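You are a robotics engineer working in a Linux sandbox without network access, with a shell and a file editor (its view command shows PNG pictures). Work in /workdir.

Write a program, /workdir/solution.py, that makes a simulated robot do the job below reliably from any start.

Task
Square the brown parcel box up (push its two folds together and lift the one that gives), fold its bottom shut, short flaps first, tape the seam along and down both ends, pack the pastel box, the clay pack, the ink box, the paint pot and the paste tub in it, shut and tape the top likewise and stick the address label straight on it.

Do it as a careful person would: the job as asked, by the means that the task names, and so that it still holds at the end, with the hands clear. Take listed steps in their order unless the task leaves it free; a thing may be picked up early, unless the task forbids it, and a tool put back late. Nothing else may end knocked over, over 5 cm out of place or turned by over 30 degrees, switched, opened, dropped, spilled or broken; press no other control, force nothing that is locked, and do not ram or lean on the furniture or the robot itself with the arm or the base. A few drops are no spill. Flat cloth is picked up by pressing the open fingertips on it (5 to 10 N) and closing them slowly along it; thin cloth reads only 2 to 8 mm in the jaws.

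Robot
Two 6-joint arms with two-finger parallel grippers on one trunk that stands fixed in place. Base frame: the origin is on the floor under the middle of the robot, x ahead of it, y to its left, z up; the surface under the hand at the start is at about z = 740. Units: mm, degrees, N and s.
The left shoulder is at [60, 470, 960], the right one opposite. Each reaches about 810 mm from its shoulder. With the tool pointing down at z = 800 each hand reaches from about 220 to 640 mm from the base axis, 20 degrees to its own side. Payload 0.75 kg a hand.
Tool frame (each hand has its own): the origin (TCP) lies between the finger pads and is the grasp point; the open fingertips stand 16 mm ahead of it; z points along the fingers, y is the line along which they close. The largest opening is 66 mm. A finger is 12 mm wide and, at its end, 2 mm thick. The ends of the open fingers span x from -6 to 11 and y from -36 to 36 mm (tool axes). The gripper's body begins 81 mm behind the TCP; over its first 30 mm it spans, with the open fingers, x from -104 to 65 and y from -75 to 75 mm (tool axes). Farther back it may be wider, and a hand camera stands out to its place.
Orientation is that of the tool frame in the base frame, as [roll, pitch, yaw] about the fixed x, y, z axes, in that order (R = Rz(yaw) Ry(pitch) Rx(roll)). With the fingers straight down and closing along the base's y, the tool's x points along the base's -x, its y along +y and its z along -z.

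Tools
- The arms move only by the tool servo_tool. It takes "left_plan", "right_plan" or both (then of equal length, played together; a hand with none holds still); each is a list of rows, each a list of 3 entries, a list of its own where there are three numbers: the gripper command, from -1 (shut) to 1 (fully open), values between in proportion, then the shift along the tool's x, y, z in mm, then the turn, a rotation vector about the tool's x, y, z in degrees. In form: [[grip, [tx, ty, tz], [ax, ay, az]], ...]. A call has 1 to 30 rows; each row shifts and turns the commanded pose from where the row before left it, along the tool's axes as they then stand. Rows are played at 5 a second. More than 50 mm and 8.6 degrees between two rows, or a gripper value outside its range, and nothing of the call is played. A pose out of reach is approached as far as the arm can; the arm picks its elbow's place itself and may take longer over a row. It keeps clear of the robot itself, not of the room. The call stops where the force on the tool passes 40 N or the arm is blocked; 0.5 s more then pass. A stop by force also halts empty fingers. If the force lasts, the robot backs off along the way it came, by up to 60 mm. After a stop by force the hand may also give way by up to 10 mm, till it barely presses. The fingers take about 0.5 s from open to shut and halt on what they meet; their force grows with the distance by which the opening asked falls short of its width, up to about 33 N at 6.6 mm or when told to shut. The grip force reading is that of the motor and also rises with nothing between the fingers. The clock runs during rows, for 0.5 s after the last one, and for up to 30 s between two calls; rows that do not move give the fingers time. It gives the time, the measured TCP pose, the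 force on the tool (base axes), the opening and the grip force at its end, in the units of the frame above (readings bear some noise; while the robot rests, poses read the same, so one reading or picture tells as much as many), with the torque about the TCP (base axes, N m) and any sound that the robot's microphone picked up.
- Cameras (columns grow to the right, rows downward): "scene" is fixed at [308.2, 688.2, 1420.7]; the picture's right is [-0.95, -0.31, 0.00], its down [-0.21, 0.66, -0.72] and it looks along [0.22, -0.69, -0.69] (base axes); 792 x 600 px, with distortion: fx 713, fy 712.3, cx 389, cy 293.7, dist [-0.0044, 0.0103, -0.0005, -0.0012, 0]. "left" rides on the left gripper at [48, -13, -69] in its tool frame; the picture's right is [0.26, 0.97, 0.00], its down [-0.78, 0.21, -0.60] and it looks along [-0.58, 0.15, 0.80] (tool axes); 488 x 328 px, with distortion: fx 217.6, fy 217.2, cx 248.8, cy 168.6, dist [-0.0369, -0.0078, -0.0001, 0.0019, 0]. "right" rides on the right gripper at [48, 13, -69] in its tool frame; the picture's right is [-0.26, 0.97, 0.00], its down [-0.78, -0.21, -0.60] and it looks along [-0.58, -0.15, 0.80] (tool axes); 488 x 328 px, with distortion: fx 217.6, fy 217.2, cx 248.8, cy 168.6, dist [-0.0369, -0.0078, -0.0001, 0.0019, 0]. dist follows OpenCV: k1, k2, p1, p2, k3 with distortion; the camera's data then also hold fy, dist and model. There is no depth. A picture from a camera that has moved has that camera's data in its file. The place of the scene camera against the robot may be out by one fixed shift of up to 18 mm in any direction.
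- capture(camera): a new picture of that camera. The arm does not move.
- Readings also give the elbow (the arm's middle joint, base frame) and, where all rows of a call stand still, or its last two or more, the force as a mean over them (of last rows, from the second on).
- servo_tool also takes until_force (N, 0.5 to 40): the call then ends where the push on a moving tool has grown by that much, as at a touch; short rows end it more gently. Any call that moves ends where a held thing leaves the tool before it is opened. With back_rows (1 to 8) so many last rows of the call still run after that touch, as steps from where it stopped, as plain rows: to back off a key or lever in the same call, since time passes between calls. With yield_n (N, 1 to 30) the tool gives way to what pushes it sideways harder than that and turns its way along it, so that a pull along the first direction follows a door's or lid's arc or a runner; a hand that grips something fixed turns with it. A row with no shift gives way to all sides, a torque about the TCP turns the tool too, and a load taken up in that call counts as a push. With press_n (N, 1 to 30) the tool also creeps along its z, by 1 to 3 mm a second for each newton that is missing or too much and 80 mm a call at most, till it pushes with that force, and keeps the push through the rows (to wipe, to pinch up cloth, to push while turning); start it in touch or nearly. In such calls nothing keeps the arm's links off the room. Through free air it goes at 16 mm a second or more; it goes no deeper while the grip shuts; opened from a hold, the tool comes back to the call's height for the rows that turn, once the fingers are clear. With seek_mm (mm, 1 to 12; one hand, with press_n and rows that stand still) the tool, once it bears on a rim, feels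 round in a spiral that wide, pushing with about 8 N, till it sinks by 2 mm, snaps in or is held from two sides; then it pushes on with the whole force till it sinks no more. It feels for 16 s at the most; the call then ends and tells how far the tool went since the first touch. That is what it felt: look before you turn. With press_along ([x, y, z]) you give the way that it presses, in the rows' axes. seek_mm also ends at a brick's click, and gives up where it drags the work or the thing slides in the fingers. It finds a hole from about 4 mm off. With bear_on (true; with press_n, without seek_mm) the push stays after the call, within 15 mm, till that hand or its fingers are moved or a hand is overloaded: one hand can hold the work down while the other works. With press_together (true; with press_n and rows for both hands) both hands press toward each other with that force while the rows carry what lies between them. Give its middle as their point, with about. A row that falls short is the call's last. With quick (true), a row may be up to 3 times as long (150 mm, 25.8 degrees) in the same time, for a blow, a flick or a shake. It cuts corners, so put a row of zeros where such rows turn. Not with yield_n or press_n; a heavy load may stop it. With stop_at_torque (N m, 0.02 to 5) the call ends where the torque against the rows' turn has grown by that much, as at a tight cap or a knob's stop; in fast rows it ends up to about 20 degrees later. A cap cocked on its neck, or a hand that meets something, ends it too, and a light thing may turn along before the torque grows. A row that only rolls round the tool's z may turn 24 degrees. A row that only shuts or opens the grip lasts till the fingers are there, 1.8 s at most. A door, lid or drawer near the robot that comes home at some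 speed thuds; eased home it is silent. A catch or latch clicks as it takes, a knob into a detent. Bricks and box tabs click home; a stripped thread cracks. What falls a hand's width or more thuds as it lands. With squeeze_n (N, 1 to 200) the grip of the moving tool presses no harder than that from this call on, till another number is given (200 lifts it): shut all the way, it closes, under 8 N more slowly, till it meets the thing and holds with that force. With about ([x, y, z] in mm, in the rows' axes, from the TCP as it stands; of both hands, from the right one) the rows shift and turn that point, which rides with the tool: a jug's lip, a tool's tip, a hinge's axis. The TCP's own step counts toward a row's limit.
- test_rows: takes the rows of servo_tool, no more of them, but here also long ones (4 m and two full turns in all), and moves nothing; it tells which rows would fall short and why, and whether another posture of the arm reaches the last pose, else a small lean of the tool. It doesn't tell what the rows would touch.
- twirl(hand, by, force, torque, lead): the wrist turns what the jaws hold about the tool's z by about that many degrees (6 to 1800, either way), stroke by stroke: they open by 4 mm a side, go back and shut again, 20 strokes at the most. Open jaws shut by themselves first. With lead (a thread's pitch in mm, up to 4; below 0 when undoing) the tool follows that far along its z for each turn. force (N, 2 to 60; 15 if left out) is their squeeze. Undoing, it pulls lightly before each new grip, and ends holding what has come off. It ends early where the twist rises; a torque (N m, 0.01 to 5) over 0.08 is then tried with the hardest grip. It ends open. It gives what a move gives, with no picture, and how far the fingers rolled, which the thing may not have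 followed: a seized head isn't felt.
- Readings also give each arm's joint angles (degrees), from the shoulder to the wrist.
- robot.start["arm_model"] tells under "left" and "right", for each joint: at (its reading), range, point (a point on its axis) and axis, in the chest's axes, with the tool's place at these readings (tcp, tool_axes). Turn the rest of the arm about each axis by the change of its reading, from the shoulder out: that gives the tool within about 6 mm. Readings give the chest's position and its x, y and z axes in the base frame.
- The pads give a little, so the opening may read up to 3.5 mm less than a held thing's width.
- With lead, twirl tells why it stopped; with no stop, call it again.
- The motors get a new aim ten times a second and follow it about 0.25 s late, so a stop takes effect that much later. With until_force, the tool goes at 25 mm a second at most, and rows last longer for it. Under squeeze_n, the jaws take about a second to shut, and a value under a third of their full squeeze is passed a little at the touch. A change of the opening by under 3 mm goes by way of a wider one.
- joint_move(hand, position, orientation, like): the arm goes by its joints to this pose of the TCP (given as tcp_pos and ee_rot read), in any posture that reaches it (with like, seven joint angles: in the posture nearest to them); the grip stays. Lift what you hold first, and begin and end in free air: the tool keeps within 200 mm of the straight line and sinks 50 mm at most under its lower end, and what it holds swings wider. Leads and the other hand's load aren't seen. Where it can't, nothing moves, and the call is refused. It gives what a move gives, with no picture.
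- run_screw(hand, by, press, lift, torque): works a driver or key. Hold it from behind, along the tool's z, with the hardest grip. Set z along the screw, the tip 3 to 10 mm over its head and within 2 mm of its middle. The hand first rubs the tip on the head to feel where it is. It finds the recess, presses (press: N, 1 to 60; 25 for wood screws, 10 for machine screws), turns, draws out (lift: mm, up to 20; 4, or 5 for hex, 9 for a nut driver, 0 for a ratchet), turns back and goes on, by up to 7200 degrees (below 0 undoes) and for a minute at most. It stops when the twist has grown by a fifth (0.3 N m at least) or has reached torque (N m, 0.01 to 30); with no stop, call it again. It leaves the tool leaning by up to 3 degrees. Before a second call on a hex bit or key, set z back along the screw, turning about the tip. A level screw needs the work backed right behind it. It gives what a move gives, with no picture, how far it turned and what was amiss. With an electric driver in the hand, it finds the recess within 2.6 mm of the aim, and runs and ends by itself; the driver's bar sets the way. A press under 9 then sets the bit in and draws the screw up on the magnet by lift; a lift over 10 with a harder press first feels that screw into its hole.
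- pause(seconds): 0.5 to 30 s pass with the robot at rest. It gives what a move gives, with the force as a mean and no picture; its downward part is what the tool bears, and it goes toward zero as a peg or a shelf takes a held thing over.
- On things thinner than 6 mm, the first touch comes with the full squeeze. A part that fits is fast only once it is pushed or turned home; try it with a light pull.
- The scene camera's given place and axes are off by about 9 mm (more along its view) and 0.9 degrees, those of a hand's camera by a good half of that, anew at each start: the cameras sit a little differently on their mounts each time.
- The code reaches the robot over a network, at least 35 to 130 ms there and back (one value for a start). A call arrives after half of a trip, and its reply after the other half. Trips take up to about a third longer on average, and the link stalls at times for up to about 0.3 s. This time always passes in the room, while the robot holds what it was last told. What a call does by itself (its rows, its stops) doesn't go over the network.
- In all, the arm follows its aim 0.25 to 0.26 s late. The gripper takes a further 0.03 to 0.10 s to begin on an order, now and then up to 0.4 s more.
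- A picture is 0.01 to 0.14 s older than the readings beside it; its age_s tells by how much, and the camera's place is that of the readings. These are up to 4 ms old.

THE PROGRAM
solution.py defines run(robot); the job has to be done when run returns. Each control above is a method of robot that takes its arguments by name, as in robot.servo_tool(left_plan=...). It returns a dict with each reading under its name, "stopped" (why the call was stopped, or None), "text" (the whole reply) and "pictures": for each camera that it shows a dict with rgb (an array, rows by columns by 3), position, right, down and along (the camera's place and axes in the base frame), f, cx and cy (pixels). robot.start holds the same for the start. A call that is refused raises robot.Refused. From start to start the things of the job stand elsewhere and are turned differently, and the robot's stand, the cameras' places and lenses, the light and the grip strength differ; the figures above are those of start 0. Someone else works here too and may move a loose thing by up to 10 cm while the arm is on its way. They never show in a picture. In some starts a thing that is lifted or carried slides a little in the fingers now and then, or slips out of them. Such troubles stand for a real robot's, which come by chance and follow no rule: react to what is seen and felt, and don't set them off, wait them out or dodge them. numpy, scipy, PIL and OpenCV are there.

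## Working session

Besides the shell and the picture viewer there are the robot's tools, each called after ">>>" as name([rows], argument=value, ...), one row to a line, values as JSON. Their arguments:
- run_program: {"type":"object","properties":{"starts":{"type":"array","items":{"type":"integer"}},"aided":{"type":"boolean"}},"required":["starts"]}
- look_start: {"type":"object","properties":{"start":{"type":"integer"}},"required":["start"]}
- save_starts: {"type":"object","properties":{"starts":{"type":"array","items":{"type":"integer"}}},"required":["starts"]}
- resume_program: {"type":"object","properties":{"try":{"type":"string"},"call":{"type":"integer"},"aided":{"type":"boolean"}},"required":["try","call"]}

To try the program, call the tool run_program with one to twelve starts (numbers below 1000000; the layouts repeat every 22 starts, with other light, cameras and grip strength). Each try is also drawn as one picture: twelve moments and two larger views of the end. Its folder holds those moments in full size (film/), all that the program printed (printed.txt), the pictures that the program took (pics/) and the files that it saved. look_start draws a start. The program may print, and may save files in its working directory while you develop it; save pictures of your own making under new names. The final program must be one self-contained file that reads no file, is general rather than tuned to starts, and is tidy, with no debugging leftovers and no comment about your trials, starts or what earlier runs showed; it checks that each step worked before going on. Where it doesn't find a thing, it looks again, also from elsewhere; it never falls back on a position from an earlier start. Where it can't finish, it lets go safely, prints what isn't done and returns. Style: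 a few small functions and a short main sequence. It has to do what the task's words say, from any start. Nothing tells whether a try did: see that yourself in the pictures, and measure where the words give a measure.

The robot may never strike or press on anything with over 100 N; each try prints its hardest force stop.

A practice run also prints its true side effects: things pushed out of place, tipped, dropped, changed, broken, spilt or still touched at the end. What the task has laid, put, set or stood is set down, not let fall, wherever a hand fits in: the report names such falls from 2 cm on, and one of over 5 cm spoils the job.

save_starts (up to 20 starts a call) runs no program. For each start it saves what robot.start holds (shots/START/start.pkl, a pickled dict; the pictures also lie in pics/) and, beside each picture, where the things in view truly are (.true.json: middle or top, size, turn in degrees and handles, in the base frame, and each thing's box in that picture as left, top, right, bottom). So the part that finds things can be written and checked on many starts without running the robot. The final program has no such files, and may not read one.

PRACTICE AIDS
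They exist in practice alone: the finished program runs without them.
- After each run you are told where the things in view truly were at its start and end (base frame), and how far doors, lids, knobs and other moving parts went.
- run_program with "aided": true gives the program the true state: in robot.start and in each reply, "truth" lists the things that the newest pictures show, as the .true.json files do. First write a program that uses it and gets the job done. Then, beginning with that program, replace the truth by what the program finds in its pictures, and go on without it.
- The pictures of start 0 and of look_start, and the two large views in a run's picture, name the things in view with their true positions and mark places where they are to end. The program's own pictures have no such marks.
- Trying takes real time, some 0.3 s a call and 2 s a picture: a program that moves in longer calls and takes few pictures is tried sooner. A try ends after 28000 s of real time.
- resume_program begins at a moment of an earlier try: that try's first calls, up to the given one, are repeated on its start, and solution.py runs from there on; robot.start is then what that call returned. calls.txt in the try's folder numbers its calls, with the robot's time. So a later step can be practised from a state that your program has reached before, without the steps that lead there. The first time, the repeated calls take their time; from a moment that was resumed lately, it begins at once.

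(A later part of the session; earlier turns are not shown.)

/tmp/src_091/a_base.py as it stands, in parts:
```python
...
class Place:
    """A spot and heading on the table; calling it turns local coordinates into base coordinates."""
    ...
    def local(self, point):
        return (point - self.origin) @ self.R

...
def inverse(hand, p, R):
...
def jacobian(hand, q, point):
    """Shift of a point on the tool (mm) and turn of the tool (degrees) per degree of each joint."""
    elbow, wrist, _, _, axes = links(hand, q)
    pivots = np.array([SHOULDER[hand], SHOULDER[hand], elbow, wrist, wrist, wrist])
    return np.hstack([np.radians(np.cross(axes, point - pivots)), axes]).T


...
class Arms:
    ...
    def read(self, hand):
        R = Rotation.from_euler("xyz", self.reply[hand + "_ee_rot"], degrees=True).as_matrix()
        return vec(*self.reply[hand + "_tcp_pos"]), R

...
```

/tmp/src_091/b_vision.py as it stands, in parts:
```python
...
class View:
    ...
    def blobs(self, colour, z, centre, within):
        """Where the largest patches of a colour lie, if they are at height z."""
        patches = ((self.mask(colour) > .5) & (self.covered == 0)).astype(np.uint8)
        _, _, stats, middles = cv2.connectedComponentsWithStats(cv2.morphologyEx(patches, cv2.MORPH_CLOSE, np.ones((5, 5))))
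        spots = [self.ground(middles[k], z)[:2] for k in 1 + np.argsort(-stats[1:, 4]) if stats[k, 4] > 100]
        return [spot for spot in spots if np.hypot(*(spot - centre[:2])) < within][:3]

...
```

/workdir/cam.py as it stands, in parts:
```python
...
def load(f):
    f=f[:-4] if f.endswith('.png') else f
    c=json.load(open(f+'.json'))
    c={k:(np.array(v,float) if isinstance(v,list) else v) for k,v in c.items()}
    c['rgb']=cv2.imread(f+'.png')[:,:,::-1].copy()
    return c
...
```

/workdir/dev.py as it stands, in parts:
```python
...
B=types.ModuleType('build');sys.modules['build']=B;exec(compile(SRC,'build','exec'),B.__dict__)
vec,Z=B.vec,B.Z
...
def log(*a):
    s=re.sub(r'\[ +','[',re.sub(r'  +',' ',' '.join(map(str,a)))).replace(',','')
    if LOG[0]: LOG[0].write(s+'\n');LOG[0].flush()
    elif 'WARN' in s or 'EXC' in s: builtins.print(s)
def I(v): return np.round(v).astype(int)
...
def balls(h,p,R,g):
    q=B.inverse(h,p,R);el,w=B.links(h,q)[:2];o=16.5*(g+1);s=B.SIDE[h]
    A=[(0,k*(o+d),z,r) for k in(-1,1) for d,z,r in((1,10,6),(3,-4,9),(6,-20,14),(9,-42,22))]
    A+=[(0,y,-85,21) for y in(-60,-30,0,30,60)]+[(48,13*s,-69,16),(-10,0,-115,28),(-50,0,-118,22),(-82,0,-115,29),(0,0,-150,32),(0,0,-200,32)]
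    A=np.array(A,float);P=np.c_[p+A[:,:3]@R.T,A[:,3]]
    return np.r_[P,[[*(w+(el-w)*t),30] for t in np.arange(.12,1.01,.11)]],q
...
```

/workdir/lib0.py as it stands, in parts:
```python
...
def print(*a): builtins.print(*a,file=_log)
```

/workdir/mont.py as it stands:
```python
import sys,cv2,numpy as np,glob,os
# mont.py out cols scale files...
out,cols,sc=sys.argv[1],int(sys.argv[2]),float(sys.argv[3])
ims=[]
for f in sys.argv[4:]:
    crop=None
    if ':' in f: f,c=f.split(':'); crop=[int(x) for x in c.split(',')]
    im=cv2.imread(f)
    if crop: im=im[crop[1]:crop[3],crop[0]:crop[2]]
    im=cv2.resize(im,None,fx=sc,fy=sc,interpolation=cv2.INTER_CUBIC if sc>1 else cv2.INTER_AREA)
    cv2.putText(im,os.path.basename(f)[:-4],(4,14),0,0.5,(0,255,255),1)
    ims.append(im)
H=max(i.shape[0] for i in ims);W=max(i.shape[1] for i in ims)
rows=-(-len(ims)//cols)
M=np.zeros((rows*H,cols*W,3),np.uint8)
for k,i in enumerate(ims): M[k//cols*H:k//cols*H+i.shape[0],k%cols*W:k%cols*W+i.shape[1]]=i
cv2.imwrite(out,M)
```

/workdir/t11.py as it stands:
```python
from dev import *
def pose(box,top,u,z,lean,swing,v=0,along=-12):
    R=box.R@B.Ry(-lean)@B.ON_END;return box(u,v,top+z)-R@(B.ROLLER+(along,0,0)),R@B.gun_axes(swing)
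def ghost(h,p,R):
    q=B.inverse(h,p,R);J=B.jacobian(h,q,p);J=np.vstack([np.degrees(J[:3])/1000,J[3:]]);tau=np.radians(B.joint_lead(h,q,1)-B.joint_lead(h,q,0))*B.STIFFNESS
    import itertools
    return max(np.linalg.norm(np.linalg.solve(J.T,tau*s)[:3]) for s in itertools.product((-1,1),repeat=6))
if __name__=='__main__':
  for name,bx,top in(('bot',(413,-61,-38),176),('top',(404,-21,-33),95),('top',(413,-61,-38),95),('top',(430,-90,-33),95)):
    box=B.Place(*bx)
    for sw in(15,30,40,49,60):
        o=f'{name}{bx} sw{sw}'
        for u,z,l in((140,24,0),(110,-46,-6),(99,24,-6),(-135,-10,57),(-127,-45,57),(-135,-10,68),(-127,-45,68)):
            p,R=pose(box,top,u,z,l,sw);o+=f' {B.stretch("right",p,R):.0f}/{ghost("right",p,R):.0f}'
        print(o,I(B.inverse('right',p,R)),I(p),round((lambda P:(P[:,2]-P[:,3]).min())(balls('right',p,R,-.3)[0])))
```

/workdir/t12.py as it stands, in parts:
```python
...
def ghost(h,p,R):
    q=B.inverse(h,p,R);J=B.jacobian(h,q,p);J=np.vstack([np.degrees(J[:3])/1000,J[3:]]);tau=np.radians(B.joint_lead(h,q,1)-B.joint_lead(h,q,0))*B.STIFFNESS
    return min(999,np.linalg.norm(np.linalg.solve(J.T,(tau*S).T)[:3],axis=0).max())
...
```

```bash
cd /workdir; cat > t.py <<'E'
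from t11 import *
for bx,top in(((403,-83,-35),176),((403,-60,-33),95)):
  box=B.Place(*bx)
  for u,z,l in((110,-30,-6),(0,14,8),(-127,-30,57),(-127,-30,68),(-127,-30,76),(-127,-30,85)):
    p,R=pose(box,top,u,z,l,49);q=B.inverse('right',p,R);J=np.degrees(B.jacobian('right',q,box(u,0,top+z))[:3]);J=box.R.T@J
    print(top,l,np.round(J/B.STIFFNESS@J.T/1000,1).tolist(),'fric',np.abs(np.radians(J))@B.FRICTION,I(q),round(ghost('right',p,R)),round((lambda P:(P[:,2]-P[:,3]).min())(balls('right',p,R,-.3)[0])))
E
python3 t.py; NOMALLOC=1 python3 t12.py 403,-83,-35,176,51 403,-60,-33,95,51; grep -n "840\|stand" dev.py | cut -c1-80; python3 - <<'E'
import json,numpy as np
c=json.load(open('runs/091_start54/pics/517_scene.json'));print(c)
E
```

```text
176 -6 [[13.7, -3.5, -2.2], [-3.5, 5.3, 2.6], [-2.2, 2.6, 2.8]] fric [4.7 4.5 6. ] [ 24  20  69  28  59 -36] 25 1061
176 8 [[15.2, -1.4, 0.3], [-1.4, 3.8, 1.7], [0.3, 1.7, 2.2]] fric [3.1 4.1 6.1] [49  7 78 -3 53 -8] 21 1111
176 57 [[7.6, 0.6, 3.8], [0.6, 5.2, 3.2], [3.8, 3.2, 7.7]] fric [4.1 3.8 5.3] [ 96  37  65 -67  80  32] 28 980
176 68 [[6.2, -0.0, 2.7], [-0.0, 5.1, 3.0], [2.7, 3.0, 8.7]] fric [3.6 3.5 5.1] [ 99  46  60 -74  86  30] 31 933
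176 76 [[5.5, -0.4, 1.8], [-0.4, 4.9, 2.7], [1.8, 2.7, 9.2]] fric [3.2 3.3 5. ] [100  53  56 -79  90  28] 33 897
176 85 [[5.0, -0.7, 0.6], [-0.7, 4.7, 2.3], [0.6, 2.3, 9.4]] fric [2.8 3.1 4.9] [101  60  52 -85  93  26] 37 857
95 -6 [[13.2, -3.2, -1.8], [-3.2, 5.4, 2.7], [-1.8, 2.7, 2.8]] fric [5.2 5.2 6. ] [ 27  25  76  32  48 -43] 23 980
95 8 [[13.9, -1.3, 0.3], [-1.3, 4.1, 2.0], [0.3, 2.0, 2.2]] fric [3.1 5.  6.1] [51 11 88 -3 39 -8] 19 1030
95 57 [[7.7, 0.4, 3.4], [0.4, 5.8, 3.6], [3.4, 3.6, 7.5]] fric [4.5 4.4 5.4] [ 96  45  67 -69  75  41] 27 899
95 68 [[6.4, -0.2, 2.4], [-0.2, 5.7, 3.5], [2.4, 3.5, 8.6]] fric [4.  4.  5.3] [ 99  55  59 -75  82  38] 32 852
95 76 [[5.8, -0.5, 1.5], [-0.5, 5.4, 3.1], [1.5, 3.1, 9.1]] fric [3.6 3.8 5.1] [100  63  52 -80  87  34] 37 816
95 85 [[5.4, -0.8, 0.4], [-0.8, 4.9, 2.6], [0.4, 2.6, 9.4]] fric [3.1 3.5 5. ] [101  73  42 -85  91  28] 49 776
(403, -83, -35) 176 51 FOLD arms18@long:20 lG31@long:38 lJ23@long:27 rG38@short:9 rJ29@long:32 stand951@long:32 
     TAPE arms36@along_seam:11 lG36@along_seam:7 lGn33@down_near_end:6 lJ27@cut_off:9 rG34@run_tape:6 rGn35@down_near_end:5 rJ8@run_tape:3 stand924@down_near_end:10
(403, -60, -33) 95 51 FOLD arms18@long:20 lG25@long:38 lJ20@long:27 rG33@short:9 rJ20@long:32 stand859@long:32 
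     TAPE arms36@along_seam:11 lG26@cut_off:9 lGn26@down_near_end:6 lJ22@along_seam:7 rG32@cut_off:4 rGn36@down_near_end:5 rJ8@run_tape:3 stand843@down_near_end:10
72:            if len(N): c[h+' stand']=(N[:,2]-N[:,3]).min()-840
{'position': [55.1, 1181.7, 1912.4], 'right': [-0.9418, -0.3363, 0.0], 'down': [-0.2262, 0.6335, -0.74], 'along': [0.2488, -0.6969, -0.6726], 'f': 810.6, 'cx': 389.0, 'cy': 293.7, 'fy': 809.8, 'dist': [-0.0044, 0.0103, -0.0005, -0.0012, 0], 'model': 'radial', 'age_s': 0.023}
```

```bash
cd /workdir; cat t3.py; cat > t13.py <<'E'
from t3 import *
k=0
for run in sys.argv[1:]:
    L=open(f'runs/{run}/log.txt').read();m=re.search(r'== to_shutting #(\d+)',L)
    if not m: continue
    d,a,v=load(f'runs/{run}/ov/{int(m[1]):03d}.pkl');box=d['box'];im=v.rgb[:,:,::-1].copy();o=run
    for g in B.GOODS:
        z=g.model.groups(0,0,0)[0][:,2].mean();S=v.blobs(g.model.colour,z,box.origin,130)
        t=d['T'][g.name];o+=f' | {g.name[:4]} {[I(box.local(vec(*s,0))[:2]-g.spot).tolist() for s in S]} T{I(box.local(vec(*t["centre"]))-(*g.spot,6+g.size[2]/2))}t{t["tilt"]}'
    print(o);cv2.imwrite(f'v/i{k}.png',im);k+=1
E
python3 t13.py $(ls runs | grep ^091); python3 mont.py v/a.png 4 .8 v/i[0-6].png
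```

```text
from dev import *
from multiprocessing import Pool
class Fake:
    def capture(s,camera): return {'pictures':{camera:s.d['pic']}}
def load(f):
    d=pickle.load(open(f,'rb'));d['pic']['rgb']=cv2.imdecode(d['pic']['rgb'],1)[:,:,::-1].copy();r=Fake();r.start=d['r'];r.d=d
    a=B.Worker(r);a.eyes.believe(d['state'][:36],d['cov'][:36,:36]);return d,a,a.eyes.snap(d['cam'])
def one(f):
    d,a,v=load(f);o=[];im=v.rgb.copy();st=a.eyes.state,a.eyes.cov
    for g in B.GOODS:
        t=truth_of(g.name.replace(' ','_'),d['T'])
        if t is None or t[1]<170 or not glob.glob(f[:-4]+'_'+g.name.split()[0]+'*.jpg'): continue
        a.eyes.believe(*st);a.eyes.last=None;v.fix=v.link@a.eyes.state[:36]
        x=B.spot_good(a,g,[v],vec(520,310,770));m=a.eyes.last
        if m is None: o.append(f'{g.name[:5]} none');continue
        e=m.x[:3]-t;e[2]=(e[2]+g.symmetry/2)%g.symmetry-g.symmetry/2 if g.symmetry>15 else 0
        o.append(f'{g.name[:5]} q{m.quality:.2f} n{m.seen} {I(e)}');over(v,g.model,m.x,(0,255,0) if x is not None else(255,0,255),im)
    n=f.split('/');n=n[1][1:].replace('_start','s')+'_'+n[3][:3];cv2.imwrite(f'v/g{n}.jpg',im[:,:,::-1]);return n+' '+d['where'][:4]+' '+re.sub(r'\[ +','[',re.sub(' +',' ',' | '.join(o)))
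if __name__=='__main__':
    F=sorted({f[:f.index('/ov/')+7]+'.pkl' for k in('ink','pastel','clay','paint','paste') for f in glob.glob(f'runs/{sys.argv[1]}*/ov/*_{k}*.jpg')})
    for l in Pool(4).map(one,F): print(l)
091_start44 | past [] T[0 0 1]t0 | clay [[10, 3]] T[-2 -3  1]t0 | ink  [[-14, 11]] T[ 1 -4  2]t0 | pain [[-3, 0]] T[-1  0  1]t0 | past [[-11, 5]] T[-4 -2  1]t0
091_start46 | past [] T[ 1 -2  1]t0 | clay [[4, -1]] T[-3 -4  1]t0 | ink  [[-83, 172]] T[-1 -1  2]t0 | pain [[-9, 7]] T[-5  4  1]t0 | past [[-5, 15]] T[-2  0  1]t0
091_start49 | past [[-22, 44]] T[ 3 -1  1]t0 | clay [[-2, -2]] T[-3 -5  1]t0 | ink  [[-25, 123]] T[ 3 -4  2]t0 | pain [[-6, 6]] T[-2 -1  1]t0 | past [[4, 12]] T[ 0 -4  1]t0
091_start54 | past [[18, -2]] T[-3  4  1]t3 | clay [[4, -3]] T[-2 -1  1]t0 | ink  [[-17, 17]] T[-2  1  2]t0 | pain [[-6, 7]] T[-5  7  1]t0 | past [[-6, 9]] T[-2  2  1]t0
091_start56 | past [[16, -3]] T[-3  1  1]t4 | clay [[4, 4]] T[-3 -5  1]t0 | ink  [[-78, 160], [-19, 119]] T[0 2 2]t0 | pain [[-7, 4]] T[-5  1  1]t0 | past [] T[ 2 -1  2]t0
091_start58 | past [] T[ 0 -3  1]t0 | clay [[6, -1]] T[-2 -6  1]t0 | ink  [] T[ 1 -2  2]t0 | pain [[-4, 4]] T[-1 -1  1]t0 | past [[-9, 14]] T[-3 -5  1]t0
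091_start59 | past [[31, -23]] T[ 0 -2  1]t4 | clay [[3, 1]] T[-2 -4  1]t0 | ink  [[-18, 124]] T[-1  0  2]t0 | pain [[-7, 4]] T[-3  0  1]t0 | past [[0, 15]] T[ 3 -4  2]t0
```

View /workdir/v/a.png

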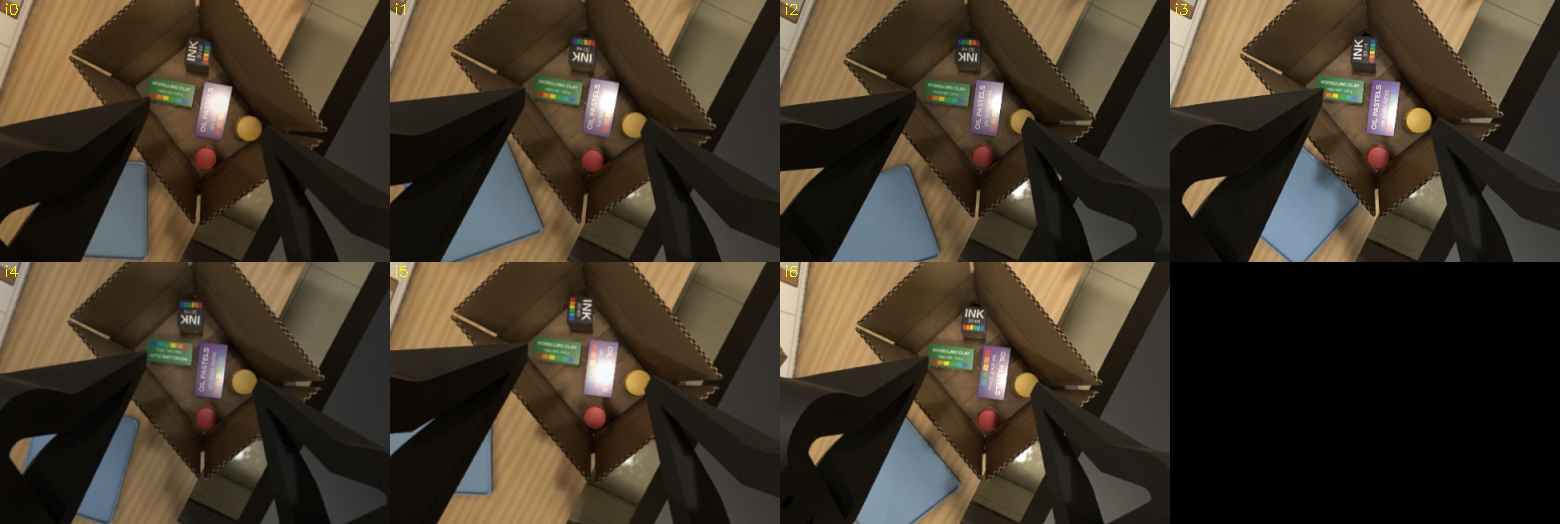

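```bash
cd /workdir; grep -B1 "left the tool" runs/*/log.txt | grep -E "log.txt-#" | cut -c1-150; grep -c . runs/091_start44/printed.txt; cat runs/091_start44/printed.txt | cut -c1-200; grep -A45 -m1 "held thing left" runs/091_start44/log.txt | cut -c1-110 | grep -v "^ fit" | head -30; grep -B12 -A3 "does not reach the floor" runs/091_start44/log.txt | cut -c1-110
```

```text
runs/063_start33/log.txt-#109 92 t204 l:[402 -12 930] e[1 7 -5] F[-3 4 4] w50 r:[397 -179 1009] e[1 6 34] F[-2 -4 24] w0 | box[414 -9 866] y162 t90 bb
runs/083_start0/log.txt-#305 pick_good:18 t603 l:[433 244 972] e[0 0 0] F[0 -1 0] w0 | box[409 101 788] y-26 t90 fb90 lb90 lw89
runs/091_start44/log.txt-#252 pick_good:20 t473 l:[473 357 853] e[0 0 0] F[0 -1 1] w0 | box[413 101 788] y-29 t90 fb90 lw89
runs/091_start44/log.txt-#383 pick_good:19 t682 l:[440 240 805] e[0 0 0] F[-2 0 1] w0 | box[413 101 787] y-29 t90 fb90 lb90 lw89 rb90
5
Letting go to look again: stopped in row 4 (left hand): the held thing left the tool; the commanded pose is now the measured one.
Letting go to look again: the paint pot is no longer where it was.
Letting go to look again: stopped in row 2 (left hand): the held thing left the tool; the commanded pose is now the measured one.
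Letting go to look again: the paste tub does not reach the floor of the box.
DONE 1965s
 PRINT Letting go to look again: stopped in row 4 (left hand): the held thing left the tool; the commanded pos
#253 release:1 t474 l:[473 361 848] e[0 4 -5] F[-1 -1 1] w20 | box[413 101 788] y-29 t90 fb90 lw89
#254 release:2 t475 l:[478 351 873] e[0 6 -7] F[-3 2 0] w20 | box[413 101 788] y-29 t90 fb90 lw89
#255 let_go:5 t476 l:[480 350 1006] e[2 5 -5] F[-3 2 -2] w20 | box[413 101 788] y-29 t90 bb90 rw89
#256 look:2 t482 l:[320 188 1046] e[1 3 -5] F[3 0 0] w66 r:[321 -133 1049] e[2 -1 -2] F[1 -1 -2] w66 | box[413
#260 stand_by:1 t484 r:[341 -213 1042] e[2 -2 -2] F[0 0 1] w66 | box[413 101 788] y-29 t90 fb90 lb90 lw89
#261 look:2 t491 l:[461 309 926] e[0 3 -4] F[-4 1 -1] w66 | box[413 101 788] y-29 t90 fb90 lw89
#262 look:2 t493 l:[503 355 913] e[-1 4 -4] F[-3 0 0] w66 | box[413 101 788] y-29 t90 fb90 rw89
#265 look:2 t496 l:[442 293 920] e[0 4 -2] F[3 -3 -1] w66 | box[413 101 788] y-29 t90 fb90 lb90 lw89
#268 look:2 t499 l:[487 340 950] e[0 1 -3] F[-3 2 -2] w66 | box[413 101 788] y-29 t90 fb90 rw89
#271 pick_good:6 t507 l:[494 326 925] e[1 0 -1] F[-6 2 -1] w66 | box[413 101 788] y-29 t90 fb90 rw89
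#272 pick_good:6 t509 l:[489 320 918] e[1 0 -1] F[-6 3 -1] w66 | box[413 101 788] y-29 t90 fb90 lw89
#273 pick_good:7 t510 l:[488 320 829] e[0 0 0] F[1 -1 1] w66 | box[413 101 788] y-29 t90 fb90 lw89
#275 pick_good:14 t512 l:[481 335 798] e[1 -1 0] F[2 -1 1] w66 | box[413 101 788] y-29 t90 fb90 lb90 lw89
#277 pick_good:14 t513 l:[471 355 759] e[1 0 1] F[2 -1 1] w66 | box[413 101 788] y-29 t90 fb90 lb90 lw89
#278 pick_good:16 t515 l:[471 355 757] e[1 0 -1] F[0 0 6] w40 | box[413 101 788] y-29 t90 fb90 lb90 lw89
#279 pick_good:19 t516 l:[470 355 797] e[0 0 -1] F[0 -1 -5] w40 | box[413 101 788] y-29 t90 fb90 lb90 lw89
#280 pick_good:20 t518 l:[471 355 983] e[1 0 -3] F[0 0 -4] w40 | box[413 101 788] y-29 t90 bb90 rw89
#282 put_in:5 t522 l:[392 55 991] e[0 -1 0] F[2 -4 -2] w40 | box[413 101 788] y-29 t90 fb90 lw89
#283 put_in:6 t522 l:[403 29 943] e[2 3 -4] F[-4 6 -2] w40 | box[413 101 788] y-29 t90 lw89 rb90
#284 put_in:7 t524 l:[400 25 943] e[-1 -2 -3] F[1 -1 -5] w40 | box[413 101 788] y-29 t90 lw89 rb90
#285 put_in:7 t524 l:[401 25 948] e[-1 -1 2] F[1 -3 -4] w40 | box[413 101 788] y-29 t90 lw89 rb90
#286 put_in:8 t528 l:[436 26 791] e[0 1 1] F[-3 4 0] w40 | box[413 101 788] y-29 t90 bb90 fb90 lb90 rb90 rw89
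#287 put_in:11 t529 l:[438 27 759] e[0 1 1] F[-4 5 3] w40 | box[413 101 788] y-29 t90 bb90 fb90 lb90 rb90 rw89
#288 put_in:18 t531 l:[438 27 759] e[0 1 1] F[0 0 0] w53 | box[413 101 787] y-29 t90 bb90 fb90 lb90 rb90 rw89
#289 put_in:19 t535 l:[391 56 989] e[-1 0 -2] F[4 -6 1] w53 | box[413 101 787] y-29 t90 fb90 lw89
#290 look:2 t542 l:[470 304 960] e[-1 1 -2] F[4 -3 1] w66 | box[413 101 787] y-29 t90 fb90 lw89
#293 look:2 t544 l:[392 374 918] e[0 0 0] F[3 -2 0] w66 | box[413 101 787] y-29 t90 lw89
#296 pick_good:6 t549 l:[377 367 937] e[1 -1 -2] F[-4 -1 1] w66 | box[413 101 787] y-29 t90 lw89
#297 pick_good:7 t550 l:[377 369 849] e[0 1 0] F[0 1 1] w66 | box[413 101 787] y-29 t90 fb90 lw89
#410 pick_good:20 t725 l:[439 239 987] e[0 -1 1] F[0 -1 -2] w42 | box[413 101 787] y-29 t90 fb90 lw89
 fit OPEN_BOX #411 right ok q0.81 n101 s56 x[372.6 27.6 -27.4] err[0.2 -2.5 1.6] 0.1s
#412 put_in:5 t727 l:[318 53 1000] e[-3 -3 1] F[-6 5 -3] w42 | box[413 101 787] y-29 t90 fb90 lb90 lw89
#413 put_in:6 t728 l:[334 27 956] e[3 0 1] F[-5 5 -2] w42 | box[413 101 787] y-29 t90 lb90 lw89
#414 put_in:7 t729 l:[333 24 953] e[2 -2 -1] F[7 -7 0] w42 | box[413 101 787] y-29 t90 bb90 lb90 lw89
#415 put_in:7 t730 l:[331 26 955] e[0 -1 0] F[7 -8 0] w42 | box[413 101 787] y-29 t90 bb90 lb90 lw89
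#416 put_in:8 t733 l:[291 25 799] e[4 0 1] F[0 -1 1] w42 | box[413 101 787] y-29 t90 bb90 fb90 lb90 lw89
#417 put_in:9 t734 l:[285 26 797] e[-1 1 -1] F[5 -6 -2] w42 | box[413 101 787] y-29 t90 bb90 fb90 lb90 lw89
#418 put_in:9 t735 l:[287 24 799] e[0 -2 1] F[0 -1 -2] w42 | box[413 101 787] y-29 t90 bb90 fb90 lb90 lw89
#419 put_in:11 t737 l:[284 25 778] e[0 0 12] F[-4 8 18] w42 | box[413 101 788] y-29 t90 bb90 fb90 lb90 lw89 rb
#420 put_in:11 t740 l:[278 25 778] e[3 0 12] F[-4 10 19] w42 | box[413 101 787] y-29 t90 bb90 fb90 lb90 lw89 r
#421 put_in:11 t742 l:[297 23 778] e[4 -3 12] F[-4 7 15] w42 | box[413 101 787] y-29 t90 bb90 fb90 lb90 lw89 r
 PRINT Letting go to look again: the paste tub does not reach the floor of the box.
#422 put_back:4 t745 l:[297 24 986] e[4 -1 0] F[0 0 -2] w42 | box[413 101 787] y-29 t90 bb90 lb90 lw89
#423 put_back:5 t747 l:[443 241 989] e[4 1 2] F[6 -1 0] w42 | box[413 101 787] y-29 t90 fb90 lw89
#424 put_back:6 t751 l:[441 241 776] e[2 1 10] F[-6 7 20] w42 | box[413 101 787] y-29 t90 fb90 lb90 lw89 rb90
```

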